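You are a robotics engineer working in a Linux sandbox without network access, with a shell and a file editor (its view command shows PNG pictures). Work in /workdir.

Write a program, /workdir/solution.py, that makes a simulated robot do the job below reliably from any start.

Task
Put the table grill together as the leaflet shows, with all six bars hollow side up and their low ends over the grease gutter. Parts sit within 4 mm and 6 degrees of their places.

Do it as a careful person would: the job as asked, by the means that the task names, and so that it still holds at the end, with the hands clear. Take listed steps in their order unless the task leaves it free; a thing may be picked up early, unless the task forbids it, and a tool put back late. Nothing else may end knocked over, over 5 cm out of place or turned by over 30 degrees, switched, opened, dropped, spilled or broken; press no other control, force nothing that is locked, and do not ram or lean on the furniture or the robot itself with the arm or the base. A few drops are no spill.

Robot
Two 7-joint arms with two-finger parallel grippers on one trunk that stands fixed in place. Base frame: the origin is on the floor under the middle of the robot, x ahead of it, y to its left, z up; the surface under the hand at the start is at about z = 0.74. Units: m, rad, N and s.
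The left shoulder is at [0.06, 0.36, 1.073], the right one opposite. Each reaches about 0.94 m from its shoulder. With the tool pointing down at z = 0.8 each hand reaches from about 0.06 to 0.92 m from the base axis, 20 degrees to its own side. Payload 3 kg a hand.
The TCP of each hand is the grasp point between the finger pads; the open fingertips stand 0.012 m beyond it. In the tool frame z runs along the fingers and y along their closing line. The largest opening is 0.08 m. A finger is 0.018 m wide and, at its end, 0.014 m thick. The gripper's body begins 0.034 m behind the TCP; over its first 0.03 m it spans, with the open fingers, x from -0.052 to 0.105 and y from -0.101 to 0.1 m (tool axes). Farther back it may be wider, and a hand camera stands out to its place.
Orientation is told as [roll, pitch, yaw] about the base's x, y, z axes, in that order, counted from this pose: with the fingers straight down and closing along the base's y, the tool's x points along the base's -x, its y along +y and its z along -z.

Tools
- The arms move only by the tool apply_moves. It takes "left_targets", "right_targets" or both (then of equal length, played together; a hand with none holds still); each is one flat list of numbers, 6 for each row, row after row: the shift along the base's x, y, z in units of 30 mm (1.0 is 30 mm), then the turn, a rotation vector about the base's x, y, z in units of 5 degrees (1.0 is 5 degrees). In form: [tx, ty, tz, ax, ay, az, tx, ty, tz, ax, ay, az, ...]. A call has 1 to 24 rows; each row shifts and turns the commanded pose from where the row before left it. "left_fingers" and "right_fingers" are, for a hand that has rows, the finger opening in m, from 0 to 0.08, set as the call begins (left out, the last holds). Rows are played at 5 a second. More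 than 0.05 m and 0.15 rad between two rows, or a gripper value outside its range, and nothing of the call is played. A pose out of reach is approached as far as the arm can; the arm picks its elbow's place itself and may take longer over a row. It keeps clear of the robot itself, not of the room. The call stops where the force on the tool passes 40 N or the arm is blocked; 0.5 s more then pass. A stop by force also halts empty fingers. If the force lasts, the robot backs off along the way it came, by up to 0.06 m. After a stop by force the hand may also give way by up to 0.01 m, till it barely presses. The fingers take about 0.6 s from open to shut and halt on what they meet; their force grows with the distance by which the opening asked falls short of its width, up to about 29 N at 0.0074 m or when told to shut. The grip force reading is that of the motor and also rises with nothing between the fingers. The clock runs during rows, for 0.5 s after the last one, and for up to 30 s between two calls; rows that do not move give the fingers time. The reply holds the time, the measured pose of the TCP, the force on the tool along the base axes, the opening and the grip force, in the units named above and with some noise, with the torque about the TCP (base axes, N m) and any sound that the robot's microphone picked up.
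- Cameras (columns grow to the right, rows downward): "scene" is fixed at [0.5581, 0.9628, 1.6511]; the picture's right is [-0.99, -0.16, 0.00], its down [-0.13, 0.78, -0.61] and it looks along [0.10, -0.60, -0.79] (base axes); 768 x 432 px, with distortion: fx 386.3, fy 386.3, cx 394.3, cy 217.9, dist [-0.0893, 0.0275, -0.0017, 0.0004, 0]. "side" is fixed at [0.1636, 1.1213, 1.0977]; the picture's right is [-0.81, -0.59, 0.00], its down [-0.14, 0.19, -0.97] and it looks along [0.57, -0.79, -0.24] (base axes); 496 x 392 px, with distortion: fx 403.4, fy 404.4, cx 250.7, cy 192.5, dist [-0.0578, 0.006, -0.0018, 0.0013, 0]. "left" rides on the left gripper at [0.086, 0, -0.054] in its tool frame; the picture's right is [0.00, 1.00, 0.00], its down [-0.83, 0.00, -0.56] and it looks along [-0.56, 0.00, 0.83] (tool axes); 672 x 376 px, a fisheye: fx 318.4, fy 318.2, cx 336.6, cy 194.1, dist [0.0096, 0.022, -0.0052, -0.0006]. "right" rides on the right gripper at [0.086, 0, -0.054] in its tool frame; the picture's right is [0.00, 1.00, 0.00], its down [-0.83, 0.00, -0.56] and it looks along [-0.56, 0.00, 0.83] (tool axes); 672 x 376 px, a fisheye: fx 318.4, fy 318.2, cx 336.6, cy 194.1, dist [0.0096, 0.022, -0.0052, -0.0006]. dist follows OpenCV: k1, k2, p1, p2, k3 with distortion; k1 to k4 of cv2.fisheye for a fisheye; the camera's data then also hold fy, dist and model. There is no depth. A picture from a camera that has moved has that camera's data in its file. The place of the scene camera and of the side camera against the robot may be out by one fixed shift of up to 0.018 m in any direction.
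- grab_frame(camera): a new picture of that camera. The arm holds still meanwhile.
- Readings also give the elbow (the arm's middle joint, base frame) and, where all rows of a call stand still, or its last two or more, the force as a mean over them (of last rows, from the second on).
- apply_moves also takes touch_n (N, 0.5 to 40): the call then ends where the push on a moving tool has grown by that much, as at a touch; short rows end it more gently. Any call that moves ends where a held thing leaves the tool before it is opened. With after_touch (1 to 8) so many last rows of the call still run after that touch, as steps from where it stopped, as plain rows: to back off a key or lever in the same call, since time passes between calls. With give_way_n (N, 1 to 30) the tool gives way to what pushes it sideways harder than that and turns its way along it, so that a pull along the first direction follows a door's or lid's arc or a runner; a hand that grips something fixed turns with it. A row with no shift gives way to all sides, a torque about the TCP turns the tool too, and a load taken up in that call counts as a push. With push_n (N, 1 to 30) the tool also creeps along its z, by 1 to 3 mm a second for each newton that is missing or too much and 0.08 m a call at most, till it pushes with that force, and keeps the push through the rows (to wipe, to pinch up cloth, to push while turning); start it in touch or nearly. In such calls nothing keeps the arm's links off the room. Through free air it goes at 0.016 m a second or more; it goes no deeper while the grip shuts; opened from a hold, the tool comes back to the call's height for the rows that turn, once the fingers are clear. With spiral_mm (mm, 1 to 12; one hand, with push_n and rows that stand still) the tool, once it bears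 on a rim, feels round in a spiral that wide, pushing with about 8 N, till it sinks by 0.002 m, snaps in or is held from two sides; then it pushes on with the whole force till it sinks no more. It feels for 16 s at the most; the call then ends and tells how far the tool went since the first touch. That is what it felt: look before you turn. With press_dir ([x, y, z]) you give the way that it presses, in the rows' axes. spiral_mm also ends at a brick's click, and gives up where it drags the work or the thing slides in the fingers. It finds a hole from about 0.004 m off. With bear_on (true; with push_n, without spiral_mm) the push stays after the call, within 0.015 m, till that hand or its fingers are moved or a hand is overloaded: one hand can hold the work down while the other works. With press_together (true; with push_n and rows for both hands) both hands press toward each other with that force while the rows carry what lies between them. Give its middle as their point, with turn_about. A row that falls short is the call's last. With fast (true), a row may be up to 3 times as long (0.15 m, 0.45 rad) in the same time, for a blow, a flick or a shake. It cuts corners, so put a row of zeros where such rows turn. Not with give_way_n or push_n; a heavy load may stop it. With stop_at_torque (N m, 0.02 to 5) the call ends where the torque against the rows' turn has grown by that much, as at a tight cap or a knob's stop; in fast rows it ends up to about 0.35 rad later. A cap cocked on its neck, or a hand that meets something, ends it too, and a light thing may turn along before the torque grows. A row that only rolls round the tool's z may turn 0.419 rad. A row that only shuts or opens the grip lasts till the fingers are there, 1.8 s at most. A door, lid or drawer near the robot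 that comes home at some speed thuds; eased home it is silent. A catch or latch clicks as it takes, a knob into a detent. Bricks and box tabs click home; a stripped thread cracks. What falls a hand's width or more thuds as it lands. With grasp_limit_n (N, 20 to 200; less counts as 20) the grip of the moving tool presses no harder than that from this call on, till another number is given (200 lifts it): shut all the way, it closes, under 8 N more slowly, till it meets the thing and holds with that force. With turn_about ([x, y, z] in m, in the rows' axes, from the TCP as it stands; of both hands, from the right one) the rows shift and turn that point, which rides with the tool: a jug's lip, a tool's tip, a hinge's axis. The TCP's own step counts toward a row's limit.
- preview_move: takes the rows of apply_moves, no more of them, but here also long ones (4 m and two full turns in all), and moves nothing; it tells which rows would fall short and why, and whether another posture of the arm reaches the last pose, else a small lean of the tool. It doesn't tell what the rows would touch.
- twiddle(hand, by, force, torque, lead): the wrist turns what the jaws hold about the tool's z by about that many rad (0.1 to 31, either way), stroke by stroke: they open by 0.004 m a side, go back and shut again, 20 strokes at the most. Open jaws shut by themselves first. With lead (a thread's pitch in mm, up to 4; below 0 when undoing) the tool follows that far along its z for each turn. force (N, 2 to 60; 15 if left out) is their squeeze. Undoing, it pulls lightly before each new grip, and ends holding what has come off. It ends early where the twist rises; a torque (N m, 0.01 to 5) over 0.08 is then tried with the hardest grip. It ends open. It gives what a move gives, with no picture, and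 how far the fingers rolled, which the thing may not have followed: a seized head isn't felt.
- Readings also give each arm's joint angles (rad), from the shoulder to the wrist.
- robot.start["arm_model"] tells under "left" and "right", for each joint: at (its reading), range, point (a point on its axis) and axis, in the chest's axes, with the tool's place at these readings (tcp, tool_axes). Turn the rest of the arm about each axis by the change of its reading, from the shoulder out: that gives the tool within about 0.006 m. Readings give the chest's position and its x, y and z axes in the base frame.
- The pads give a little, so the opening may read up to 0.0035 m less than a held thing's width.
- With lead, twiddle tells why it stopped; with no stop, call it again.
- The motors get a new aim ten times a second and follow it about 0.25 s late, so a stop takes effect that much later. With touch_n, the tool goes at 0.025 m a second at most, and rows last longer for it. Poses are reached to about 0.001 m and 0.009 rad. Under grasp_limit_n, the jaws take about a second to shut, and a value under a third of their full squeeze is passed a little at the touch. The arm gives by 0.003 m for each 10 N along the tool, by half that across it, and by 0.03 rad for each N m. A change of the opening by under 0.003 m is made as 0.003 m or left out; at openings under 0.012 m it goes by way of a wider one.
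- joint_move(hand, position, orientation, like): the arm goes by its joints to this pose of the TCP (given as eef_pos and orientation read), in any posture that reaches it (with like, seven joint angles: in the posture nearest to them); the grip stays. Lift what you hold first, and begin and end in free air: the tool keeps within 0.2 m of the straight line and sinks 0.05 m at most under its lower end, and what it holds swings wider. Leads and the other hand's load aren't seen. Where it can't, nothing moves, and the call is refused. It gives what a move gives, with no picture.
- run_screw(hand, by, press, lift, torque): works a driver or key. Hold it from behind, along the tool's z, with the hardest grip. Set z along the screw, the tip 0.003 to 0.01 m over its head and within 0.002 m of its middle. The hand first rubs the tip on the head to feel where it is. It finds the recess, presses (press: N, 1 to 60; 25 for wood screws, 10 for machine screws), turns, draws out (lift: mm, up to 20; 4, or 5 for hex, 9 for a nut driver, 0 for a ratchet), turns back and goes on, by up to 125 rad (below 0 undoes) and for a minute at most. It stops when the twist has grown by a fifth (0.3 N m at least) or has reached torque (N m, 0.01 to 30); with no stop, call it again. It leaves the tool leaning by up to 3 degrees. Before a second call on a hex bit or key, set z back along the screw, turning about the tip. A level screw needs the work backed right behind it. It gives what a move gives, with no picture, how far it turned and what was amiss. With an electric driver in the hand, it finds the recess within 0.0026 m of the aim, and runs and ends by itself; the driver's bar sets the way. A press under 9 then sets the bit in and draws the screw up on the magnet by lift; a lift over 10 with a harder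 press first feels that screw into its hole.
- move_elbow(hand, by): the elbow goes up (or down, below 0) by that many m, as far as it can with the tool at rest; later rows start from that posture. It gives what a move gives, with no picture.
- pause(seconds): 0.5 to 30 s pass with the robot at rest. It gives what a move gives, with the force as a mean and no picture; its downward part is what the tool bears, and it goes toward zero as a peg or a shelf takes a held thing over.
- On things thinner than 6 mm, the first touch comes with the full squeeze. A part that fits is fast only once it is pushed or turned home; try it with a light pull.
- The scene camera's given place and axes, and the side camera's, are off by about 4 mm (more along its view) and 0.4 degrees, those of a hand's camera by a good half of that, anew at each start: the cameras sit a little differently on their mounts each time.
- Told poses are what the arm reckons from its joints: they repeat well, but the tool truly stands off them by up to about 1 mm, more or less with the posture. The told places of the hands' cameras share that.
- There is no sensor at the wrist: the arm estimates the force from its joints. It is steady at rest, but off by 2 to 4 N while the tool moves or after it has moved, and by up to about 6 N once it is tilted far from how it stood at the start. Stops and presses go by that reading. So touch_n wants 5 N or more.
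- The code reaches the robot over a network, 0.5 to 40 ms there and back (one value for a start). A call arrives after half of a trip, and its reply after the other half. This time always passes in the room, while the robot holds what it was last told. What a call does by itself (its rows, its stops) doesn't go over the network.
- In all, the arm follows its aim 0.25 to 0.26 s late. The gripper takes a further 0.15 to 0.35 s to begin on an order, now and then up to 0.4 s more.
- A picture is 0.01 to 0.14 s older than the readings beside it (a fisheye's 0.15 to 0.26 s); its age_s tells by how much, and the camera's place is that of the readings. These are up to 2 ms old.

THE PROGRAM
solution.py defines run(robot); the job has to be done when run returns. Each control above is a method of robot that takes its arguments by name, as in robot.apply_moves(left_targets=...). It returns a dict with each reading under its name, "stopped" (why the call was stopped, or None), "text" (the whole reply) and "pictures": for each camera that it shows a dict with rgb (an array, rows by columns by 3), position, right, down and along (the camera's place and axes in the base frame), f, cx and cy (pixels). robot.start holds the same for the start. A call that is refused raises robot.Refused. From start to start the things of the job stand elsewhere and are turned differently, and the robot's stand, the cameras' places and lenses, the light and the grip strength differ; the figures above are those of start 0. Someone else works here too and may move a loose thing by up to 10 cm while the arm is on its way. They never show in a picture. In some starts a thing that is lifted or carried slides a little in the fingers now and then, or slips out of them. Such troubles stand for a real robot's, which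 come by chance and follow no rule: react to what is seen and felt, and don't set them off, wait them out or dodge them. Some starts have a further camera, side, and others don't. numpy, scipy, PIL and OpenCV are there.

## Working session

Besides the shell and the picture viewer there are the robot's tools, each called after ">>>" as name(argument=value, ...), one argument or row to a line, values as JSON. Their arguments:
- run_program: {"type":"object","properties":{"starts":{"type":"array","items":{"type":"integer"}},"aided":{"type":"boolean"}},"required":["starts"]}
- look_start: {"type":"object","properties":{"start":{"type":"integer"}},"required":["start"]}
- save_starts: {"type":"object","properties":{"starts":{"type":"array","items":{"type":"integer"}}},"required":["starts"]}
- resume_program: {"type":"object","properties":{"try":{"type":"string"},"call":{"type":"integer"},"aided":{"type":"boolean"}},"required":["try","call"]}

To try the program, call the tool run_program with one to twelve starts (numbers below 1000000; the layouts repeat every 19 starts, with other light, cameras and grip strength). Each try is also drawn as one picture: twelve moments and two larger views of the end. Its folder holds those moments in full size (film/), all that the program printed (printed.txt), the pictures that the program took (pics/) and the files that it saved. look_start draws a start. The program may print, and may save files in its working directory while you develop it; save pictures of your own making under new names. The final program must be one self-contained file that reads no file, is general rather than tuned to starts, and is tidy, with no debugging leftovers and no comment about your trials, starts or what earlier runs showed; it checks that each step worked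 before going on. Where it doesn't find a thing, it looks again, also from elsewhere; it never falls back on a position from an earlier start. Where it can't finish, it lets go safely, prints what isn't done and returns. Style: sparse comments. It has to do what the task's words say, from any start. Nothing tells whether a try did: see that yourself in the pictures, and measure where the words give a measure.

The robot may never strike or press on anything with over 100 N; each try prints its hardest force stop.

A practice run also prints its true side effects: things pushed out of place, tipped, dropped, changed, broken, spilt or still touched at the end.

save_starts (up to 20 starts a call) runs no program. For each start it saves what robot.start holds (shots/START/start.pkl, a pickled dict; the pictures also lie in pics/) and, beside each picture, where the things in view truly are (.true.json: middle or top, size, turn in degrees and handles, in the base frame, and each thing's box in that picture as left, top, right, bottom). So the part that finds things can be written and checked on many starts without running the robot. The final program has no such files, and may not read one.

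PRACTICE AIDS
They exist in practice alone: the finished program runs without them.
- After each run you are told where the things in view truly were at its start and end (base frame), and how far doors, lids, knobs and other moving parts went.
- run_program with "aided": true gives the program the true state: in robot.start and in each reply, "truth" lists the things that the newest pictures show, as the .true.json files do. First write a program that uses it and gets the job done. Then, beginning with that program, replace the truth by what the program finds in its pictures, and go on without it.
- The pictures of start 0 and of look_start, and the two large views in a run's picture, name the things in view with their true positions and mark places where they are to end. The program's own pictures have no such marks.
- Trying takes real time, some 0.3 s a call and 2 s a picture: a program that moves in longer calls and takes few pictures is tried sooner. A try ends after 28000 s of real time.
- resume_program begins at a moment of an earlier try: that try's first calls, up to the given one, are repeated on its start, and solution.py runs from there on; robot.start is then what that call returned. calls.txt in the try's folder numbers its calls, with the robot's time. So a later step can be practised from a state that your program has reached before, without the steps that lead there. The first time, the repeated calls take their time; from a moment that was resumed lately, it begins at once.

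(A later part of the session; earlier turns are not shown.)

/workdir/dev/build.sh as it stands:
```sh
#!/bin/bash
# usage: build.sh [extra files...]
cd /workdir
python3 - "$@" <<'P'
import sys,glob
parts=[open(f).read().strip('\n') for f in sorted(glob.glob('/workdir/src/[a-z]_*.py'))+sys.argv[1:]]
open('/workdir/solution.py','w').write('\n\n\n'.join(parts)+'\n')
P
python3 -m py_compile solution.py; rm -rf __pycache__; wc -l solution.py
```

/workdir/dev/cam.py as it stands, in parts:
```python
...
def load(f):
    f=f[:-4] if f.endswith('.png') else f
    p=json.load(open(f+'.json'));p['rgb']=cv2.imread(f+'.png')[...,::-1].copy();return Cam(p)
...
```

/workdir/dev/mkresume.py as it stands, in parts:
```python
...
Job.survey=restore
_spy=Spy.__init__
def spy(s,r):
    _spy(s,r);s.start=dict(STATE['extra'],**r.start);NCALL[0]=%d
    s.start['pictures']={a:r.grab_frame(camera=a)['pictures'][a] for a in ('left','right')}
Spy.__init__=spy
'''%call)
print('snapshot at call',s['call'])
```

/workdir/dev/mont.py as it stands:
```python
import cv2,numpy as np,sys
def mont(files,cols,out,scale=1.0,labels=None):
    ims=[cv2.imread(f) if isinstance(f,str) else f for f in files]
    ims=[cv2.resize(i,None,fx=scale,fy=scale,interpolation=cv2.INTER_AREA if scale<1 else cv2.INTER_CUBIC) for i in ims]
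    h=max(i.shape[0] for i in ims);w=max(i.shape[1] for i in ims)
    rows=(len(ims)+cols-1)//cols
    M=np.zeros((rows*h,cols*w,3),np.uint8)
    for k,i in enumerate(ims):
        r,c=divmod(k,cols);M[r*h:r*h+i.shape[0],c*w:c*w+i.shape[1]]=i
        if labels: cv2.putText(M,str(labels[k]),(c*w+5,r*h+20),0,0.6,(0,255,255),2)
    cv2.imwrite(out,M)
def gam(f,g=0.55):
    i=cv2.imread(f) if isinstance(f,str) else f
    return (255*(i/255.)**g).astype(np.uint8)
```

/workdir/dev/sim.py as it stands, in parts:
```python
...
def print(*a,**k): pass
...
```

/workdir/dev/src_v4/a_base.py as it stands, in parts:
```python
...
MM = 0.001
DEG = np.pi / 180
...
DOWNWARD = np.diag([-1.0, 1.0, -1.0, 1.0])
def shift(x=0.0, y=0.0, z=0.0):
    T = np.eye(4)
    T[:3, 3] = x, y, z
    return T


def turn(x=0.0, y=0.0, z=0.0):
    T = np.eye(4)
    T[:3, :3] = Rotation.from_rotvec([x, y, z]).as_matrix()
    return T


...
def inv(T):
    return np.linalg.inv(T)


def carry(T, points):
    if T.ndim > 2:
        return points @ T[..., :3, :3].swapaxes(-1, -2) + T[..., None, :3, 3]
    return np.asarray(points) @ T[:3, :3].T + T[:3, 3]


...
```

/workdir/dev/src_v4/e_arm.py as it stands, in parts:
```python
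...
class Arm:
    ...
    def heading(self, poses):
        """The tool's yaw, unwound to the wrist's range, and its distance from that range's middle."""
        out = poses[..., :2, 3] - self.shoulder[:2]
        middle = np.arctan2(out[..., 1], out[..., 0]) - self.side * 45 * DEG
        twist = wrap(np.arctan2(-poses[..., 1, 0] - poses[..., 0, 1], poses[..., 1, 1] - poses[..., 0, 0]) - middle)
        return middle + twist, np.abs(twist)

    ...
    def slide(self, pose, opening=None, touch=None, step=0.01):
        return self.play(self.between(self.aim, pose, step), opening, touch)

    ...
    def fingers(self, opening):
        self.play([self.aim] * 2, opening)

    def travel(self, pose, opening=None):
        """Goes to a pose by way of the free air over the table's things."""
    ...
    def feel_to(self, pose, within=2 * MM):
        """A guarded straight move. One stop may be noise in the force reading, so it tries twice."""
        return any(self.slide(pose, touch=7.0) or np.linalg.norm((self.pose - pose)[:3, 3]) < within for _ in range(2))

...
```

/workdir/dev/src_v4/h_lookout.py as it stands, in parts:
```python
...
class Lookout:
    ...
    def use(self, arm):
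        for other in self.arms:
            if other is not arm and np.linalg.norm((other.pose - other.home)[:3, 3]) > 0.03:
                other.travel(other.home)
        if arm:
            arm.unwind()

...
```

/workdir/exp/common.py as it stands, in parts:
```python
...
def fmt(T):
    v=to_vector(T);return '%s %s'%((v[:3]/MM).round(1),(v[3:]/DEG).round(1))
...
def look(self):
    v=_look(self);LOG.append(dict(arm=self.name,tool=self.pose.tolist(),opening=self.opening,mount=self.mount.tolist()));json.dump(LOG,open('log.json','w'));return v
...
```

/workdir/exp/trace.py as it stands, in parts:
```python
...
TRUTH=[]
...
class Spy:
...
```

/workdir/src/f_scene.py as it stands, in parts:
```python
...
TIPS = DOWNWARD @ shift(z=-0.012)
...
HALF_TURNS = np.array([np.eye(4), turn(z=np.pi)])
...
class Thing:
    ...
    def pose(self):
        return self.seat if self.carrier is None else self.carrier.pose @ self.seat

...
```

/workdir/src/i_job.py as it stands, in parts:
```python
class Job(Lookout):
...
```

View /workdir/runs/054_start332/film.png

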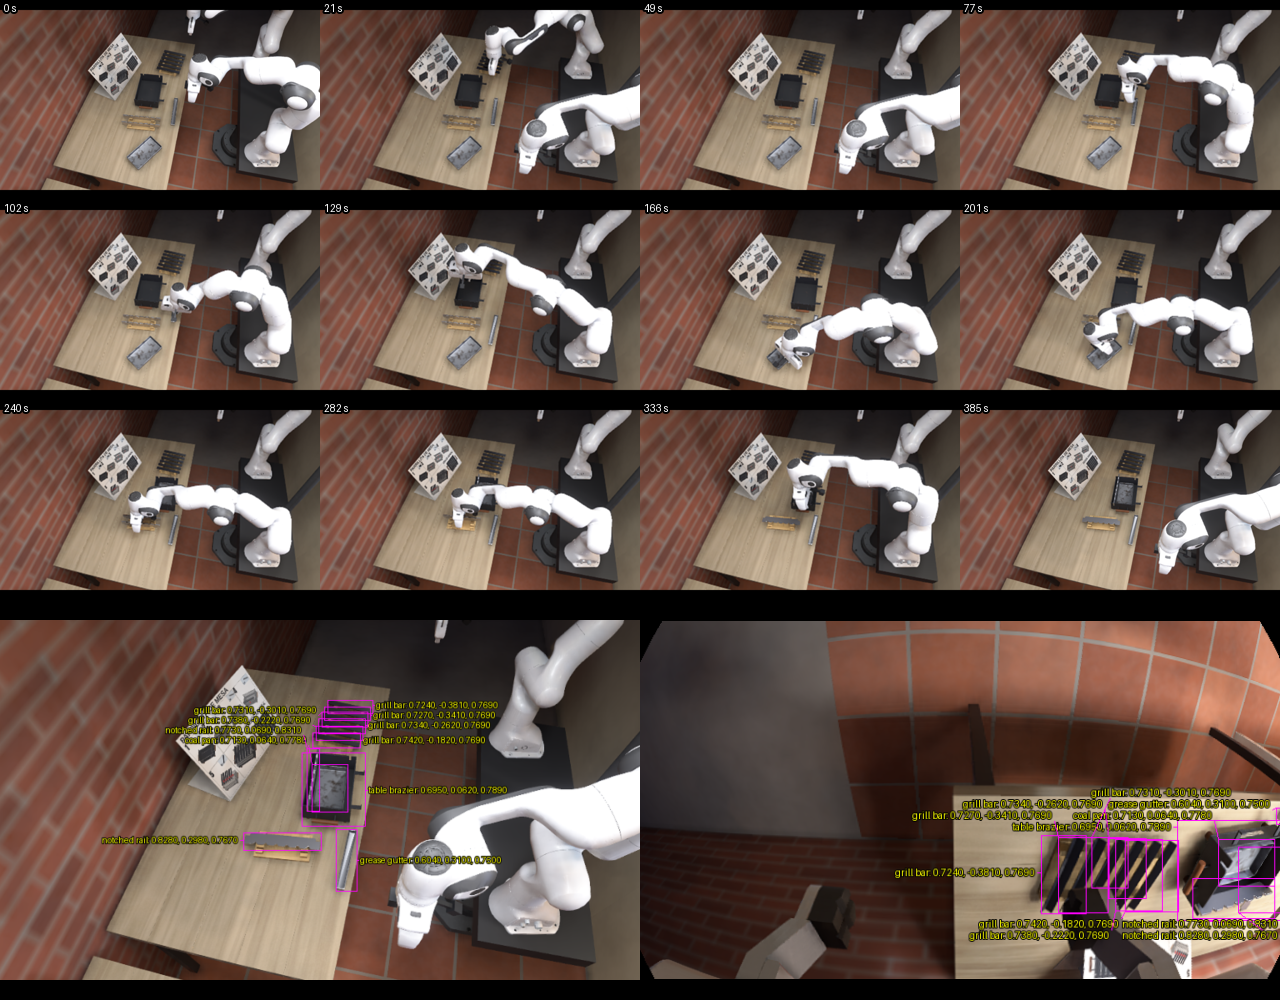

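```bash
cd /workdir/dev; cat > t57.py <<'E'
from mont import *
import glob
F=[f for f in sorted(glob.glob('../runs/054_start332/pics/*.png')) if 140<int(f.split('/')[-1][:3])<170]
print(F)
G=sorted(glob.glob('../runs/038_start314159/pics/*.png'));print([g.split('/')[-1] for g in G])
mont([gam(f,0.7) for f in F[:9]],3,'m1.png',0.75,[f.split('/')[-1] for f in F])
E
python3 t57.py
```

```text
['../runs/054_start332/pics/141_left.png', '../runs/054_start332/pics/146_left.png', '../runs/054_start332/pics/148_left.png', '../runs/054_start332/pics/151_left.png', '../runs/054_start332/pics/159_left.png', '../runs/054_start332/pics/161_left.png', '../runs/054_start332/pics/163_left.png', '../runs/054_start332/pics/166_left.png', '../runs/054_start332/pics/168_left.png']
['000_left.png', '000_right.png', '000_scene.png', '000_side.png', '001_left.png', '002_right.png', '006_left.png', '008_left.png', '012_right.png', '015_right.png', '019_left.png', '023_right.png', '027_left.png', '030_left.png', '033_left.png', '036_left.png', '040_left.png', '049_left.png', '052_left.png', '056_left.png', '060_left.png', '062_left.png', '064_left.png', '067_left.png', '071_left.png', '078_left.png', '082_left.png', '085_left.png', '090_left.png', '092_left.png', '096_left.png', '103_left.png', '106_left.png', '109_left.png', '114_left.png', '116_left.png', '120_left.png', '127_left.png', '130_left.png', '132_left.png', '134_left.png', '136_left.png', '140_right.png', '142_right.png', '146_left.png', '148_left.png', '150_left.png', '152_left.png', '155_left.png', '157_left.png', '160_right.png', '162_right.png', '166_left.png', '169_right.png', '171_right.png', '175_left.png', '177_left.png', '179_left.png', '182_right.png', '185_right.png', '188_left.png', '190_left.png', '193_left.png']
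```

View /workdir/dev/m1.png

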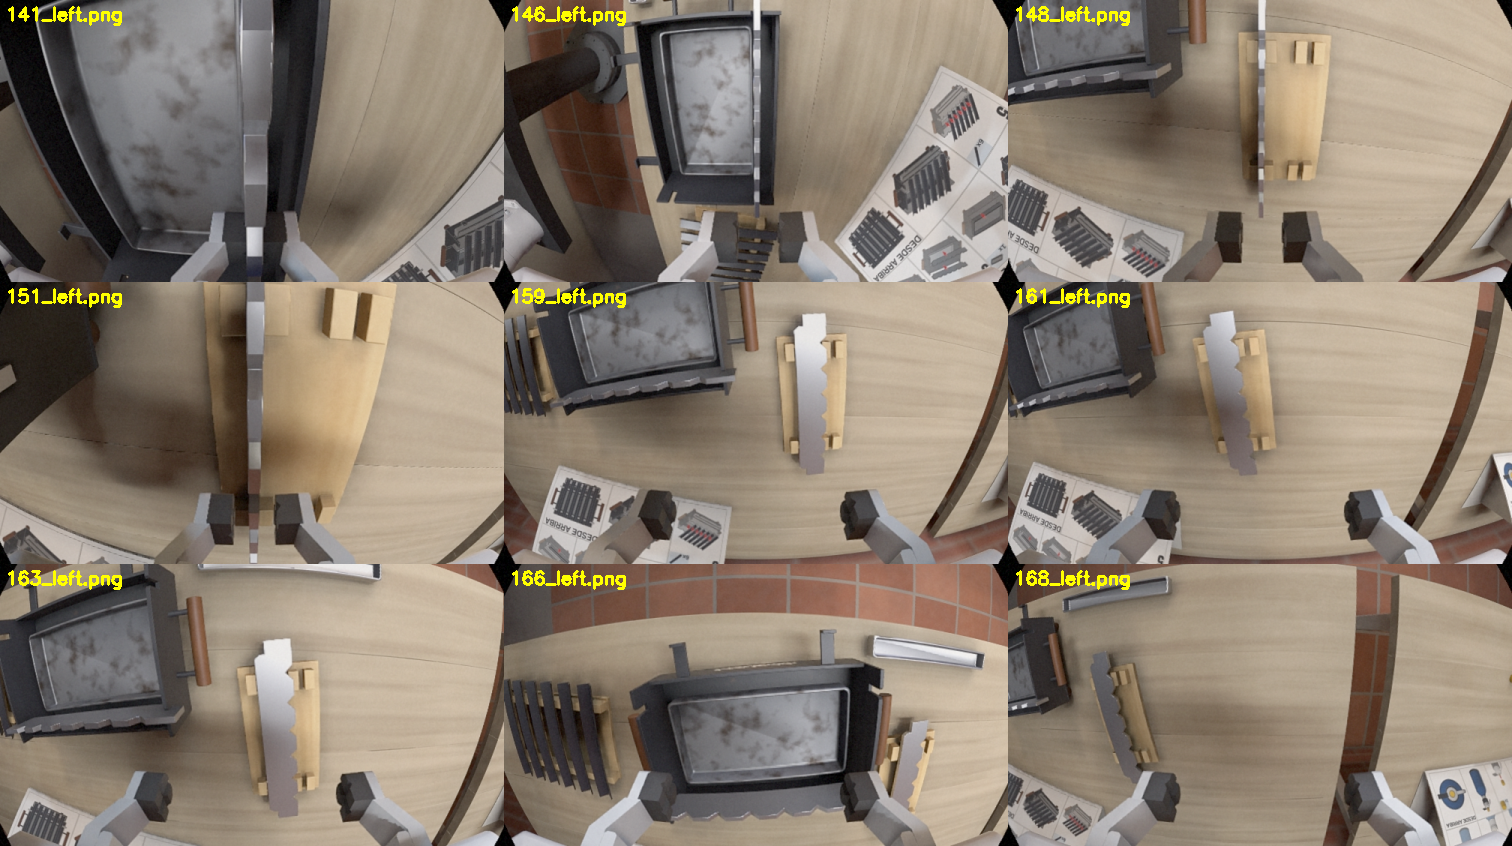

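```bash
cd /workdir; cat exp/raw1.py; echo ----; cat exp/x15.py; echo ----; cat dev/sim.py
```

```text
import numpy as np
def run(robot):
    def go(d,n,**k):
        rows=[list(np.array(d)/0.03/n)+[0,0,0]]*n+[[0]*6]*2
        return robot.apply_moves(right_targets=np.ravel(rows).tolist(),**k)
    def gut(): return [t for t in robot.grab_frame(camera='right')['truth'] if 'gutter' in t['name']][0]
    def state(tag,r):
        t=gut()
        return '%s%s z%.1f F%.0f,%.0f dx%.0f tilt%.0f'%(tag,'!' if r.get('stopped') else '',r['right_eef_pos'][2]*1000,r['right_contact_force'][0],r['right_contact_force'][2],(t['centre'][0]-r['right_eef_pos'][0])*1000,t['tilt'])
    u=np.array([-0.998,0.07,0]);p0=np.array(robot.start['right_eef_pos']);g0=np.array(gut()['centre']);p=p0
    for deep in (0.005,0.004,0.003,0.002,0.007,0.004):
        g=np.array(gut()['centre']);d=(p0+(g-g0)*[1,1,0])-p
        go(d,3);o=[deep]
        o.append(state('down',go([0,0,-0.025-deep],3,touch_n=7.0)))
        o.append(state('pull',go(u*0.03,8)));o.append(state('pull',go(u*0.03,8)))
        o.append(state('back',go(-u*0.06,15)))
        r=go([0,0,0.03],7);p=np.array(r['right_eef_pos']);o.append(state('up',r));print(*o,sep=' | ')
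----
def run(robot):
    spy=Spy(robot);job=Job(spy);scene=job.scene
    while job.overview is None or any(t.lost for t in scene.things): job.step()
    arm=job.arms[0];B=scene.brazier;job.use(arm);grip=PINCHES[0]@HALF_TURNS[0]
    if not arm.reaches(B.pose@grip): grip=PINCHES[0]@HALF_TURNS[1]
    arm.travel(shift(z=0.035)@B.pose@grip,0.016);job.locate(B,[arm.look()]);arm.feel_to(B.pose@grip);arm.fingers(0.0)
    base=arm.aim
    for lift,step in ((0,0.004),(0,0.008),(0.003,0.004),(0.003,0.008),(0.006,0.008)):
        arm.slide(shift(z=lift)@base);o=['F0',FORCE['left'].round(0)]
        for d in (-0.04,0.0):
            F=[];a=arm.aim
            for k in (0.5,1):
                goal=shift(x=d,z=lift)@base;ok=arm.slide(a+(goal-a)*k*np.array([0,0,0,1]),step=step);F.append((ok,FORCE['left'].round(0).tolist()))
                if not ok: break
            o+=[d,F]
        print(lift,step,*o)
    arm.slide(base);arm.fingers(0.016);arm.slide(shift(z=0.03)@arm.aim)
----
from lib import *
class Sim(Job):
    def __init__(s,n,seed,target):
        super().__init__(FakeRobot(n));s.n=n;s.rng=np.random.default_rng(seed);s.target=target;s.out=[];s.skip=s.rng.integers(0,2)*(target=='brazier')
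    def survey(s):
        s.scene=truescene(s.n);s.overview=True
        for t in s.scene.things:
            if t.carrier is None: t.put(shift(*s.rng.normal(size=2)*0.001)@t.pose)
    def use(s,a): pass
    def put_back(s,p): s.out.append('BACK');p.seat,p.carrier=s.origin.seat,s.origin.carrier;p.lost=True
    def check_hold(s,a,p): pass
    def find(s,t): t.lost=False
    def inspect(s,a,p): pass
    def near(s,t):
        S=s.scene
        if t is None or t.name!=s.target: return
        if s.skip: s.skip-=1;return
        s.target=None
        O=joined([(o.shape,o.pose) for o in S.things if o is not t and o.carrier is not t and not o.held]);pts=S.whole(t).cloud[::5]
        for _ in range(200):
            a=s.rng.uniform(0,7);d=s.rng.uniform(0.05,0.1);T=shift(d*np.cos(a),d*np.sin(a))@t.pose@turn(z=s.rng.uniform(-10,10)*DEG)
            far=lambda T:min(np.linalg.norm((T[:2,3]-x.shoulder[:2])) for x in s.arms);P=carry(T,pts)
            if S.inside_edge(P)>0.01 and S.inside_edge(P[:,None]).max()<0.5 and not (np.abs(O.in_boxes(P))<O.halves[:,None]+0.004).all(2).any():
                s.out.append('[%s %+.0f %+.0f r%.0f]'%(t.name,*(T-t.pose)[:2,3]*100,far(T)*100));t.put(T);t.lost=True;raise Trouble('moved')
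    def pick(s,arm,part,grip,goal):
        s.near(part.carrier or part)
        s.origin,s.goal,s.grip=Berth(part.seat,part.carrier),goal,grip
        arm.pose=part.pose@grip;part.carrier,part.seat=arm,inv(grip)
    def place(s,arm,part,b):
        s.near(b.carrier)
        if part.kind is not BAR_KIND: s.out.append(f'{part.name[0]}{"-" if b.place is None else b.place}{arm.name[0].upper()}')
        part.seat,part.carrier,part.place=b.seat,b.carrier,b.place
    def drag(s,arm,grip,goal):
        B=s.scene.brazier;s.near(B);s.drags+=1;s.out.append('drag%s(%.0f,%.0f)'%(arm.name[0].upper(),*(goal-B.pose)[:2,3]*100))
        B.put(shift(*s.rng.normal(size=2)*0.002)@goal@turn(z=s.rng.normal()*1.5*DEG))
    def draw_out(s,g,arm,dip,way):
        s.near(g);s.drags+=1;s.out.append('pull%s(%.0f,%.0f)'%(arm.name[0].upper(),*way[:2,3]*100));g.put(shift(*s.rng.normal(size=2)*0.003)@way@g.pose@turn(z=s.rng.normal()*1.5*DEG))
_p=print
def print(*a,**k): pass
import lib;lib.print=print
def one(target,n,seed):
    j=Sim(n,seed*100+n,target);t0=time.time()
    try: j.work();r='ok'
    except Stuck as e: r='FAIL '+str(e)
    _p(f'{target}:{n}:{seed}',r,' '.join(j.out),'%.0fs'%(time.time()-t0),flush=True);return j
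if __name__=='__main__':
    if ':' in sys.argv[1]:
        for a in sys.argv[1:]: t,n,seed=a.split(':');one(t,int(n),int(seed))
    else:
        for seed in map(int,sys.argv[2].split(',')):
            for target in sys.argv[1].split(','):
                for n in range(19): one(target,n,seed)
```

```bash
cd /workdir; awk 'length>120{print FILENAME": "FNR}' src/*.py; sed -n 1,14p runs/054_start335/calls.txt; ls runs/054_start335/pics | tr '\n' ' '; python3 - <<'E'
import pickle
st=pickle.load(open('/workdir/shots/12/start.pkl','rb'))
print(st.keys()); print(st['arm_model']['left'])
E
```

```text
1 0.1 s grab_frame
2 0.1 s grab_frame
3 3.4 s apply_moves
4 5.7 s apply_moves
5 5.7 s grab_frame
6 8.4 s apply_moves
7 8.4 s grab_frame
8 10.6 s apply_moves
9 10.6 s grab_frame
10 14.0 s apply_moves
11 17.3 s apply_moves
12 17.4 s grab_frame
13 20.1 s apply_moves
14 20.1 s grab_frame
000_left.json 000_left.png 000_right.json 000_right.png 000_scene.json 000_scene.png 000_side.json 000_side.png 001_left.json 001_left.png 002_right.json 002_right.png 006_left.json 006_left.png 008_left.json 008_left.png 010_left.json 010_left.png 014_right.json 014_right.png 017_right.json 017_right.png 019_right.json 019_right.png 023_left.json 023_left.png 027_right.json 027_right.png 031_left.json 031_left.png 034_left.json 034_left.png 038_right.json 038_right.png 042_left.json 042_left.png 046_left.json 046_left.png 057_left.json 057_left.png 060_left.json 060_left.png 064_left.json 064_left.png 068_left.json 068_left.png 070_left.json 070_left.png 072_left.json 072_left.png dict_keys(['stopped', 'text', 'clock', 'left_eef_pos', 'left_orientation', 'left_contact_force', 'left_wrist_torque', 'left_gripper_width', 'left_gripper_force', 'left_joint angles', 'left_elbow', 'right_eef_pos', 'right_orientation',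 'right_contact_force', 'right_wrist_torque', 'right_gripper_width', 'right_gripper_force', 'right_joint angles', 'right_elbow', 'chest position', 'chest axes', 'pictures', 'arm_model'])
{'at': [0.07714, 0.06702, 0.05288, 1.99596, -0.00419, 1.07879, 0.13299], 'range': [[-2.86234, 2.86234], [-1.72788, 1.72788], [-2.86234, 2.86234], [0.10472, 3.03687], [-2.86234, 2.86234], [-0.57596, 3.12414], [-3.64774, 2.07694]], 'point': [[0.06, 0.36, 0.0], [0.06, 0.36, 0.0], [0.0811, 0.3584, 0.3153], [0.1627, 0.3477, 0.3098], [0.5369, 0.2984, 0.201], [0.5369, 0.2984, 0.201], [0.6241, 0.2869, 0.094]], 'axis': [[0.0, 0.0, -1.0], [0.0771, 0.997, 0.0], [-0.0668, 0.0052, -0.9978], [0.1295, 0.9916, -0.0035], [-0.8737, 0.1158, 0.4725], [0.1315, 0.9913, 0.0002], [0.0002, -0.0002, 1.0]], 'slides': [False, False, False, False, False, False, False], 'tcp': [0.6241, 0.2869, -0.006], 'tool_axes': [[-1.0, -0.0011, 0.0002], [-0.0011, 1.0, 0.0002], [-0.0002, 0.0002, -1.0]]}
```

```bash
cd /workdir; python3 - <<'E'
import pickle,numpy as np
st=pickle.load(open('/workdir/shots/12/start.pkl','rb'))
def plain(x):
    if isinstance(x,dict): return {k:plain(v) for k,v in x.items()}
    if isinstance(x,(list,tuple,np.ndarray)): return [plain(v) for v in x]
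    return x.item() if hasattr(x,'item') else x
open('exp/fresh.py','w').write('EXTRA='+repr({k:plain(st[k]) for k in ('arm_model','chest position')})+'''
_spy=Spy.__init__
def spy(s,r):
    _spy(s,r)
    if 'arm_model' not in r.start:
        s.start=dict(EXTRA,**r.start);s.start['pictures']={a:r.grab_frame(camera=a)['pictures'][a] for a in ('left','right')}
Spy.__init__=spy
''')
E
dev/build.sh exp/common.py exp/trace.py exp/fresh.py; tail -3 runs/054_start335/calls.txt
```

```text
1665 solution.py
55 138.0 s apply_moves
56 138.0 s grab_frame
57 144.0 s apply_moves
```

>>> resume_program(
  try="054_start335",
  call=57,
  aided=true,
)

```text
start 335: the program ran to its end; ended at 144 s after 0 calls; force stops 0; side effects: none; picture: runs/055_start335/film.png
truly, at the start (base frame, m): table brazier middle [0.803, 0.229, 0.789], turned -93.0 degrees; coal pan middle [0.846, 0.674, 0.754], turned 50.0 degrees; grease gutter middle [0.574, -0.094, 0.75], turned -85.0 degrees; notched rail middle [0.674, 0.48, 0.771], turned 2.0 degrees; notched rail middle [0.675, 0.43, 0.771], turned 2.0 degrees; grill bar middle [0.721, 0.017, 0.769], turned -86.0 degrees; grill bar middle [0.723, -0.023, 0.769], turned -86.0 degrees; grill bar middle [0.726, -0.062, 0.769], turned -86.0 degrees; grill bar middle [0.729, -0.102, 0.769], turned -86.0 degrees; grill bar middle [0.731, -0.142, 0.769], turned -86.0 degrees; grill bar middle [0.734, -0.182, 0.769], turned -86.0 degrees; notched block middle [0.727, -0.082, 0.754], turned -86.0 degrees; slotted block middle [0.674, 0.455, 0.752], turned -88.0 degrees
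truly, at the end (base frame, m): table brazier middle [0.605, 0.191, 0.789], turned -93.0 degrees; coal pan middle [0.924, 0.699, 0.754], turned 50.0 degrees; grease gutter middle [0.574, -0.094, 0.75], turned -85.0 degrees; notched rail middle [0.674, 0.48, 0.771], turned 2.0 degrees; notched rail middle [0.675, 0.43, 0.771], turned 2.0 degrees; grill bar middle [0.721, 0.017, 0.769], turned -86.0 degrees; grill bar middle [0.723, -0.023, 0.769], turned -86.0 degrees; grill bar middle [0.726, -0.062, 0.769], turned -86.0 degrees; grill bar middle [0.729, -0.102, 0.769], turned -86.0 degrees; grill bar middle [0.731, -0.142, 0.769], turned -86.0 degrees; grill bar middle [0.734, -0.182, 0.769], turned -86.0 degrees; slotted block middle [0.674, 0.455, 0.752], turned -88.0 degrees
~~~~^^^^^^^
  File "solution.py", line 1152, in __init__
    self.arms = [Arm(robot, "left"), Arm(robot, "right")]
                 ~~~^^^^^^^^^^^^^^^
  File "solution.py", line 572, in __init__
    picture = robot.start["pictures"][name]
              ~~~~~~~~~~~~~~~~~~~~~~~^^^^^^
KeyError: 'left'

real 78 cpu 1
```

```bash
cd /workdir; sed -i "s/if 'arm_model' not in r.start:/if 'arm_model' not in r.start or not {'left','right'}<=set(r.start.get('pictures',{})):/" exp/fresh.py; tail -5 exp/fresh.py | cut -c1-200; dev/build.sh exp/common.py exp/trace.py exp/fresh.py
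```

```text
def spy(s,r):
    _spy(s,r)
    if 'arm_model' not in r.start or not {'left','right'}<=set(r.start.get('pictures',{})):
        s.start=dict(EXTRA,**r.start);s.start['pictures']={a:r.grab_frame(camera=a)['pictures'][a] for a in ('left','right')}
Spy.__init__=spy
1665 solution.py
```

>>> resume_program(
  try="054_start335",
  call=57,
  aided=true,
)

```text
start 335: the program ran to its end; ended at 695 s after 282 calls; force stops 0; side effects: none; picture: runs/056_start335/film.png
truly, at the start (base frame, m): table brazier middle [0.803, 0.229, 0.789], turned -93.0 degrees; coal pan middle [0.846, 0.674, 0.754], turned 50.0 degrees; grease gutter middle [0.574, -0.094, 0.75], turned -85.0 degrees; notched rail middle [0.674, 0.48, 0.771], turned 2.0 degrees; notched rail middle [0.675, 0.43, 0.771], turned 2.0 degrees; grill bar middle [0.721, 0.017, 0.769], turned -86.0 degrees; grill bar middle [0.723, -0.023, 0.769], turned -86.0 degrees; grill bar middle [0.726, -0.062, 0.769], turned -86.0 degrees; grill bar middle [0.729, -0.102, 0.769], turned -86.0 degrees; grill bar middle [0.731, -0.142, 0.769], turned -86.0 degrees; grill bar middle [0.734, -0.182, 0.769], turned -86.0 degrees; notched block middle [0.727, -0.082, 0.754], turned -86.0 degrees; slotted block middle [0.674, 0.455, 0.752], turned -88.0 degrees
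truly, at the end (base frame, m): table brazier middle [0.605, 0.191, 0.789], turned -93.0 degrees; coal pan middle [0.623, 0.191, 0.778], turned 87.0 degrees; grease gutter middle [0.525, 0.195, 0.808], turned -93.0 degrees; notched rail middle [0.682, 0.188, 0.831], turned -93.0 degrees; notched rail middle [0.563, 0.194, 0.823], turned -93.0 degrees; grill bar middle [0.615, 0.281, 0.846], turned 87.0 degrees; grill bar middle [0.609, 0.173, 0.846], turned -93.0 degrees; grill bar middle [0.613, 0.245, 0.846], turned -93.0 degrees; grill bar middle [0.607, 0.137, 0.846], turned -93.0 degrees; grill bar middle [0.61, 0.209, 0.846], turned -93.0 degrees; grill bar middle [0.606, 0.101, 0.846], turned -93.0 degrees; slotted block middle [0.674, 0.455, 0.752], turned -88.0 degrees
The grill is put together.
real 485 cpu 49
```

```bash
cd /workdir; grep -v "^ *fit\|^ *play\|truth held" runs/056_start335/trace.txt | cut -c1-170 | head -40; grep -n -A22 "^draw_out" runs/056_start335/trace.txt | cut -c1-170 | head -70
```

```text
survey  call 0 t 4 cpu 1 q
find brazier call 15 t 19 cpu 2 q [-0.4 -0.4 -0.1  2.5 -0.1  1.  -0.5] [0.5 0.6 0.  1.3 0.  1.3 0.6]
find bar stand call 18 t 33 cpu 7 q [ 0.   0.4  0.3  1.8 -0.   1.2  0.3] [ 0.  -0.5 -0.5  2.5 -0.2  1.  -0.3]
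find rail stand call 21 t 45 cpu 11 q [-0.4 -0.4 -0.1  2.5 -0.1  1.  -0.5] [ 0.4  0.9 -0.1  0.9  0.1  1.5  0.3]
find coal pan call 24 t 56 cpu 16 q [-0.2  0.5  0.   1.6 -0.1  1.3 -0.1] [ 0.  -0.5 -0.5  2.5 -0.2  1.1 -0.3]
find gutter call 26 t 64 cpu 19 q [-0.5  1.   0.1  0.9  0.1  1.  -0.5] [ 0.  -0.5 -0.5  2.5 -0.2  1.1 -0.3]
arrange  call 29 t 72 cpu 22 q [-0.5 -0.4  0.   2.5  0.   1.  -0.5] [0.4 0.4 0.  1.8 0.1 1.2 0.4]
draw_out coal pan left [80.4 -0.  26.6] [  -0. -130.   -0.] [-48.3 -57.4   0. ] [0. 0. 0.] call 29 t 73 cpu 23 q [-0.5 -0.4  0.   2.5  0.   1.  -0.5] [0.4 0.4 0.  1.8 0.1
find coal pan call 38 t 90 cpu 23 q [ 0.2  1.1 -0.7  1.4 -0.8  0.1 -1.4] [ 0.  -0.5 -0.5  2.5 -0.2  1.  -0.3]
arrange  call 45 t 101 cpu 26 q [-0.2  1.  -0.3  0.8  0.3  1.2 -0.5] [ 0.  -0.5 -0.5  2.5 -0.2  1.  -0.3]
pick left coal pan [-28.1  53.5  26.3] [177.3  -0.   31.3] berth(brazier 0 [ 0.  0. 24.] [  0.   0. 180.]) call 45 t 102 cpu 26 q [-0.2  1.  -0.3  0.8  0.3  1.2 -0.5] [ 0
place left coal pan berth(brazier 0 [ 0.  0. 24.] [  0.   0. 180.]) call 54 t 116 cpu 27 q [-0.3  1.1 -0.2  1.1 -0.1  0.6 -2.5] [ 0.  -0.5 -0.5  2.5 -0.2  1.  -0.3]
let_go left coal pan berth(brazier 0 [ 0.  0. 24.] [  0.   0. 180.]) call 62 t 133 cpu 27 q [ 0.7  0.5 -0.2  2.1 -0.3  0.7 -0.9] [ 0.  -0.5 -0.5  2.5 -0.2  1.  -0.3]
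inspect left ['coal pan'] call 64 t 136 cpu 27 q [ 0.7  0.5 -0.2  2.1 -0.3  0.7 -0.9] [ 0.  -0.5 -0.5  2.5 -0.2  1.  -0.3]
  => error coal pan 0 [-1.9  0.1  0.1] [-0.   0.   0.1]
pick left rail [-0.  0. 30.] [  0. 180.   0.] berth(brazier 0 [ 0. 60. 70.] [0. 0. 0.]) call 68 t 140 cpu 28 q [ 0.6  0.4 -0.3  1.8 -0.   1.2 -0.6] [ 0.  -0.5 -0.5  2.5 -
place left rail berth(brazier 0 [ 0. 60. 70.] [0. 0. 0.]) call 77 t 153 cpu 28 q [ 0.2  0.7 -0.4  1.9  0.4  0.7 -0.4] [ 0.  -0.5 -0.5  2.5 -0.2  1.  -0.3]
let_go left rail berth(brazier 0 [ 0. 60. 70.] [0. 0. 0.]) call 85 t 170 cpu 29 q [ 0.4  0.6 -0.1  1.8  0.1  0.7 -1.4] [ 0.  -0.5 -0.5  2.5 -0.2  1.  -0.3]
inspect left ['rail'] call 87 t 172 cpu 29 q [ 0.4  0.6 -0.1  1.8  0.1  0.8 -1.4] [ 0.  -0.5 -0.5  2.5 -0.2  1.  -0.3]
  => error rail 0 [-0.5 -0.  -0. ] [ 0.  0. -0.]
pick left rail [-0.  0. 30.] [  0. 180.   0.] berth(brazier 1 [  0. -60.  62.] [0. 0. 0.]) call 89 t 174 cpu 29 q [ 0.5  0.4 -0.2  1.7 -0.2  1.1 -1.2] [ 0.  -0.5 -0.5  2.
place left rail berth(brazier 1 [  0. -60.  62.] [0. 0. 0.]) call 98 t 188 cpu 30 q [ 0.3  0.6 -0.4  1.9  0.4  0.7 -0.3] [ 0.  -0.5 -0.5  2.5 -0.2  1.  -0.3]
let_go left rail berth(brazier 1 [  0. -60.  62.] [0. 0. 0.]) call 106 t 207 cpu 31 q [ 0.5  0.4 -0.2  2.3  0.1  0.5 -1.4] [ 0.  -0.5 -0.5  2.5 -0.2  1.  -0.3]
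inspect left ['rail', 'rail'] call 108 t 209 cpu 31 q [ 0.5  0.3 -0.2  2.3  0.1  0.6 -1.4] [ 0.  -0.5 -0.5  2.5 -0.2  1.  -0.3]
  => error rail 1 [-0.6 -0.5  0. ] [-0.   0.  -0.1]
  => error rail 0 [-0.5 -0.2  0. ] [-0.   0.  -0.1]
pick right gutter [ 36.  -12.5  19. ] [180.  -0.   0.] berth(brazier 0 [  0.  -99.5  58. ] [0. 0. 0.]) call 110 t 211 cpu 31 q [ 0.6  0.2 -0.2  1.9 -0.2  1.1 -1.1] [ 0.  
place right gutter berth(brazier 0 [  0.  -99.5  58. ] [0. 0. 0.]) call 120 t 227 cpu 31 q [ 0.1 -0.5 -0.6  2.5 -0.3  1.1 -0.3] [ 0.4  0.5 -0.   2.2  0.   0.5 -1.2]
let_go right gutter berth(brazier 0 [  0.  -99.5  58. ] [0. 0. 0.]) call 128 t 243 cpu 32 q [ 0.1 -0.5 -0.6  2.5 -0.3  1.1 -0.3] [ 0.8  0.7  0.1  1.6 -0.   0.7 -0.7]
inspect right ['gutter'] call 130 t 248 cpu 32 q [ 0.1 -0.5 -0.6  2.5 -0.3  1.1 -0.3] [ 0.8  0.7  0.1  1.7 -0.   0.8 -0.7]
  => error gutter 0 [0.5 0.8 0.1] [-0.   0.  -0.1]
pick right bar [24.  -0.  19.5] [180.  -0.   0.] berth(brazier 5 [ 90.  -12.   98.4] [  3.   3. -90.]) call 132 t 250 cpu 33 q [ 0.1 -0.5 -0.6  2.5 -0.3  1.1 -0.3] [ 0.9 
place right bar berth(brazier 5 [ 90.  -12.   98.4] [  3.   3. -90.]) call 141 t 263 cpu 33 q [ 0.1 -0.5 -0.6  2.5 -0.3  1.1 -0.3] [ 0.5  0.7 -0.2  1.7  0.2  0.7  0.1]
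let_go right bar berth(brazier 5 [ 90.  -12.   98.4] [  3.   3. -90.]) call 149 t 276 cpu 34 q [ 0.1 -0.5 -0.6  2.5 -0.3  1.1 -0.3] [ 0.9  0.7 -0.2  1.7  0.1  0.7  0.7]
inspect right ['bar'] call 151 t 280 cpu 34 q [ 0.1 -0.5 -0.6  2.5 -0.3  1.1 -0.3] [ 0.9  0.6 -0.2  1.7  0.1  0.8  0.7]
  => error bar 5 [ 0.8  0.4 -0. ] [-0.  0.  0.]
pick right bar [24.  -0.  19.5] [180.  -0.   0.] berth(brazier 2 [-18.  -12.   98.4] [  3.   3. -90.]) call 153 t 282 cpu 34 q [ 0.1 -0.5 -0.6  2.5 -0.3  1.1 -0.3] [ 0.7 
place right bar berth(brazier 2 [-18.  -12.   98.4] [  3.   3. -90.]) call 162 t 297 cpu 35 q [ 0.1 -0.5 -0.6  2.5 -0.3  1.1 -0.3] [ 0.5  0.7 -0.2  1.7  0.2  0.8  0.1]
let_go right bar berth(brazier 2 [-18.  -12.   98.4] [  3.   3. -90.]) call 170 t 310 cpu 36 q [ 0.1 -0.5 -0.6  2.5 -0.3  1.1 -0.3] [ 0.9  1.  -0.1  1.1  0.1  1.   0.9]
inspect right ['bar', 'bar'] call 172 t 313 cpu 36 q [ 0.1 -0.5 -0.6  2.5 -0.3  1.1 -0.3] [ 0.9  0.9 -0.1  1.1  0.1  1.   0.9]
133:draw_out coal pan left [80.4 -0.  26.6] [  -0. -130.   -0.] [-48.3 -57.4   0. ] [0. 0. 0.] call 29 t 73 cpu 23 q [-0.5 -0.4  0.   2.5  0.   1.  -0.5] [0.4 0.4 0.  1.8
134-       play 31 left ok None miss [ 0.3 -0.3 -0.2] [ 0.   0.1 -0. ] F [-0.2  2.2  2.4] w 40.0
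135-     fit bar stand+ v [13] d [-2.5 -3.2 -1. ] [-0.   0.   0.1] sup 0.96 n 294 m 1.92
136-     fit rail stand+ v [13] d [ 1.4  0.1 -0.5] [ 0.  -0.  -0.2] sup 0.95 n 369 m 1.90
137-       play 34 left ok 7.0 miss [ 0.2 -0.2  0.1] [-0.2  0.  -0.2] F [-1.   2.6  4.1] w 40.0
138-     fit pan+ v [14] d [-2.2 -0.3  1.8] [0.  0.  0.3] sup 0.96 n 167 m 1.79
139-       play 36 left ok 7.0 miss [-0.  -0.1 -0.2] [-0.4 -0.1  0. ] F [-0.7  1.4  2.6] w 40.0
140-       play 37 left ok None miss [ 3.7  0.6 -0.9] [-0.3  0.  -0.1] F [-0.8  2.4  9.9] w 40.0
141-       play 38 left ok None miss [-2.8  0.   1.7] [ 0.4  0.  -0.1] F [-1.6  1.5  3.5] w 40.0
142-find coal pan call 38 t 90 cpu 23 q [ 0.2  1.1 -0.7  1.4 -0.8  0.1 -1.4] [ 0.  -0.5 -0.5  2.5 -0.2  1.  -0.3]
143-       play 40 left ok None miss [ 0.6 -1.2  0.8] [0.4 0.1 0.1] F [-2.2  1.1  1.5] w 79.9
144-       play 42 left ok None miss [ 0.6 -0.8  0.3] [ 0.2 -0.2  0.2] F [-0.8  0.1  0.7] w 79.9
145-     fit pan+ v [16] d [-0.8  1.  -0.4] [-0.  -0.  -0.6] sup 0.88 n 298 m 1.67
146-     fit pan+ v [16] d [ 0.8 -1.  -0.5] [ 0.   0.  -0.6] sup 0.87 n 298 m 1.66
147-     fit pan+ v [15] d [-3.4  1.8 -0.3] [ 0.  -0.   2.4] sup 0.41 n 281 m 0.61
148-     fit pan+ v [15] d [ 3.4 -1.8 -0.3] [-0.   0.   2.4] sup 0.40 n 281 m 0.60
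149-     fit pan+ v [16] d [ 1.1  2.  -0. ] [-0.  -0.   0.9] sup 0.37 n 309 m 0.77
150-     fit pan+ v [16] d [-1.1 -2.  -0. ] [0.  0.  0.9] sup 0.38 n 309 m 0.78
151-     fit pan+ v [15] d [-13.8   2.9  -0.2] [ 0.   0.  -0.7] sup 0.41 n 281 m 0.92
152-     fit pan+ v [15] d [13.8 -3.  -0.2] [-0.  -0.  -0.7] sup 0.41 n 281 m 0.92
153-     fit pan+ v [15] d [-0.2  0.8 -0.1] [ 0.  -0.   2.2] sup 0.42 n 309 m 1.02
154-     fit pan+ v [15] d [ 0.2 -0.8 -0.1] [-0.   0.   2.2] sup 0.42 n 309 m 1.02
155-     fit pan+ v [15] d [-2.6 -0.4 -0.4] [ 0.  -0.  -3.2] sup 0.39 n 283 m 0.74
```

```bash
cd /workdir; cat > exp/x16.py <<'E'
def run(robot):
    spy=Spy(robot);job=Job(spy);L,R=job.arms
    LY=shift(0,-0.021,0.003)@turn(x=-90*DEG)
    def rail(arm):
        arm.look();c=[t for t in TRUTH[0] if 'rail' in t['name']]
        return min(c,key=lambda t:np.linalg.norm(np.array(t['centre'])-arm.pose[:3,3])) if c else None
    def show(tag,arm):
        t=rail(arm);print(tag,arm.name,'miss',fmt(inv(want[arm.name])@arm.pose),'w %.1f'%(arm.opening/MM),t and (carry(inv(arm.pose),t['centre'])/MM).round(1),t and t['tilt'],np.round(arm.joints,1))
        spy.grab_frame(camera='scene')
    want={}
    def go(arm,T,**k):
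        want[arm.name]=T;ok=arm.slide(T,step=0.02,**k)
        if not ok: print('STOP')
    flat=shift(0.828,0.298,0.764)@turn(z=6*DEG);g=shift(-0.036,0,-0.002)@TIPS
    L.travel(shift(z=0.03)@flat@g,0.06);want['left']=flat@g;L.feel_to(flat@g);L.fingers(0.0);show('grip',L)
    go(L,shift(z=0.04)@L.aim);show('lift',L)
    air=shift(0.62,0,1.0)@turn(z=180*DEG)@turn(x=45*DEG)
    L.travel(air@g);want['left']=air@g;show('air',L)
    for half in HALF_TURNS:
        t=air@LY@shift(0.036,0,0.018)@half@TIPS
        print('twist',R.heading(t)[1]/DEG)
    t=min([air@LY@shift(0.036,0,0.018)@half@TIPS for half in HALF_TURNS],key=lambda t:R.heading(t)[1])
    R.travel(t@shift(z=-0.1),0.018);want['right']=t@shift(z=-0.1);show('pre',R)
    for d in (0.06,0.03,0.0):
        go(R,t@shift(z=-d),touch=7.0);show('in %g'%d,R)
    R.fingers(0.0);show('shut',R);print(FORCE)
    L.fingers(0.06);show('open',R)
    go(L,L.aim@shift(z=-0.08));show('back',R)
    job.use(R);go(R,shift(0.62,-0.1,1.0)@turn(z=R.heading(R.pose)[0])@DOWNWARD);show('up',R)
E
dev/build.sh exp/common.py exp/trace.py exp/fresh.py exp/x16.py
```

```text
1696 solution.py
```

>>> resume_program(
  try="054_start332",
  call=174,
  aided=true,
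)

```text
start 332: the program ran to its end; ended at 437 s after 41 calls; force stops 0; side effects: grill rail is still touched; picture: runs/057_start332/film.png
truly, at the start (base frame, m): table brazier middle [0.813, 0.06, 0.789], turned -85.0 degrees; coal pan middle [0.749, 0.505, 0.754], turned 57.0 degrees; grease gutter middle [0.623, 0.169, 0.75], turned -86.0 degrees; notched rail middle [0.821, 0.329, 0.771], turned 6.0 degrees; notched rail middle [0.827, 0.279, 0.771], turned 6.0 degrees; grill bar middle [0.742, -0.182, 0.769], turned -95.0 degrees; grill bar middle [0.738, -0.222, 0.769], turned -95.0 degrees; grill bar middle [0.734, -0.262, 0.769], turned -95.0 degrees; grill bar middle [0.731, -0.301, 0.769], turned -95.0 degrees; grill bar middle [0.727, -0.341, 0.769], turned -95.0 degrees; grill bar middle [0.724, -0.381, 0.769], turned -95.0 degrees; notched block middle [0.733, -0.281, 0.754], turned -95.0 degrees; slotted block middle [0.824, 0.304, 0.752], turned -84.0 degrees
truly, at the end (base frame, m): table brazier middle [0.695, 0.062, 0.789], turned -85.0 degrees; coal pan middle [0.713, 0.064, 0.778], turned -84.0 degrees; grease gutter middle [0.604, 0.31, 0.75], turned -90.0 degrees; notched rail middle [0.773, 0.069, 0.831], turned -85.0 degrees; notched rail middle [0.655, -0.1, 0.991], turned 180.0 degrees; grill bar middle [0.742, -0.182, 0.769], turned -95.0 degrees; grill bar middle [0.738, -0.222, 0.769], turned -95.0 degrees; grill bar middle [0.734, -0.262, 0.769], turned -95.0 degrees; grill bar middle [0.731, -0.301, 0.769], turned -95.0 degrees; grill bar middle [0.727, -0.341, 0.769], turned -95.0 degrees; grill bar middle [0.724, -0.381, 0.769], turned -95.0 degrees; notched block middle [0.733, -0.281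, 0.754], turned -95.0 degrees
grip left miss [ 0.   0.5 -0.5] [-0.  -0.1 -0.2] w 41.8 [-36.   -0.6   7.6] 90 [ 0.1  1.  -0.1  1.3  0.1  0.8  0.2]
lift left miss [ 0.  -0.1  0.5] [ 0.   0.2 -0.2] w 41.8 [-36.1  -0.3   7.6] 90 [ 0.1  0.9 -0.1  1.4  0.1  0.9  0.2]
air left miss [-0.6  0.4 -0. ] [-0.3  0.2  0.1] w 41.8 [-36.4   0.3   7.8] 45 [-0.6  0.9  1.3  1.9 -0.2  0.6 -2.7]
twist 100.84884656729162
twist 79.15115343270841
pre right miss [-0.9 -0.4  0. ] [0.2 0.2 0.1] w 18.5 [-34.6  -0.8 108.8] 45 [ 1.   0.1 -0.6  2.1  1.   1.  -0.3]
in 0.06 right miss [-0.2 -0.2 -0.3] [ 0.2  0.2 -0. ] w 18.5 [-35.   -1.2  69.2] 45 [ 1.   0.1 -0.6  2.1  1.1  0.9 -0.3]
in 0.03 right miss [-0.7  0.2 -0.5] [0.2 0.2 0.1] w 18.5 [-34.5  -1.6  39.4] 45 [ 1.   0.2 -0.6  2.1  1.2  0.9 -0.3]
in 0 right miss [-0.1 -0.1  0. ] [0.2 0.2 0.1] w 18.5 [-34.9  -1.4   8.8] 45 [ 1.   0.3 -0.6  2.   1.2  0.9 -0.4]
shut right miss [-0.3 -0.4 -0.3] [-0.2 -0.1  0. ] w 5.9 [-34.7  -0.5   8.6] 45 [ 1.   0.3 -0.6  2.   1.2  0.9 -0.4]
{'left': array([ 0.3,  0.9, -4.2]), 'right': array([-0.9, -0.9,  0.1])}
open right miss [-0.3 -0.4 -0.3] [-0.2 -0.1  0. ] w 5.9 [-34.7  -0.5  10. ] 45 [ 1.   0.3 -0.6  2.   1.2  0.9 -0.4]
back right miss [-0.3 -0.4 -0.3] [-0.2 -0.1  0. ] w 5.9 [-34.7  -0.5  10. ] 45 [ 1.   0.3 -0.6  2.   1.2  0.9 -0.4]
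up right miss [-0.4  0.2  0.3] [0.1 0.  0.1] w 5.9 [-34.6  -0.    8.7] 0 [ 1.2  0.4 -0.9  1.9  0.4  1.   0.2]
```

```bash
cd /workdir/dev; ls ../runs/057_start332/pics | grep png | tr '\n' ' '; cat > t58.py <<'E'
from mont import *
import glob
P=sorted(glob.glob('../runs/057_start332/pics/*.png'))
S=[p for p in P if 'scene' in p][1:];H=[p for p in P if 'scene' not in p and 'side' not in p]
print(len(S),len(H))
crop=lambda f:cv2.resize(gam(f,0.8)[40:252,220:596],(672,376),interpolation=cv2.INTER_CUBIC)
mont([gam(H[-11]),gam(H[-9]),gam(H[-8]),gam(H[-5]),crop(S[-5]),crop(S[-2])],2,'m1.png')
E
python3 t58.py
```

```text
209_left.png 210_right.png 216_left.png 217_scene.png 219_left.png 220_scene.png 223_left.png 224_scene.png 226_right.png 227_scene.png 229_right.png 230_scene.png 232_right.png 233_scene.png 235_right.png 236_scene.png 238_right.png 239_scene.png 241_right.png 242_scene.png 244_right.png 245_scene.png 249_right.png 250_scene.png 10 13
```

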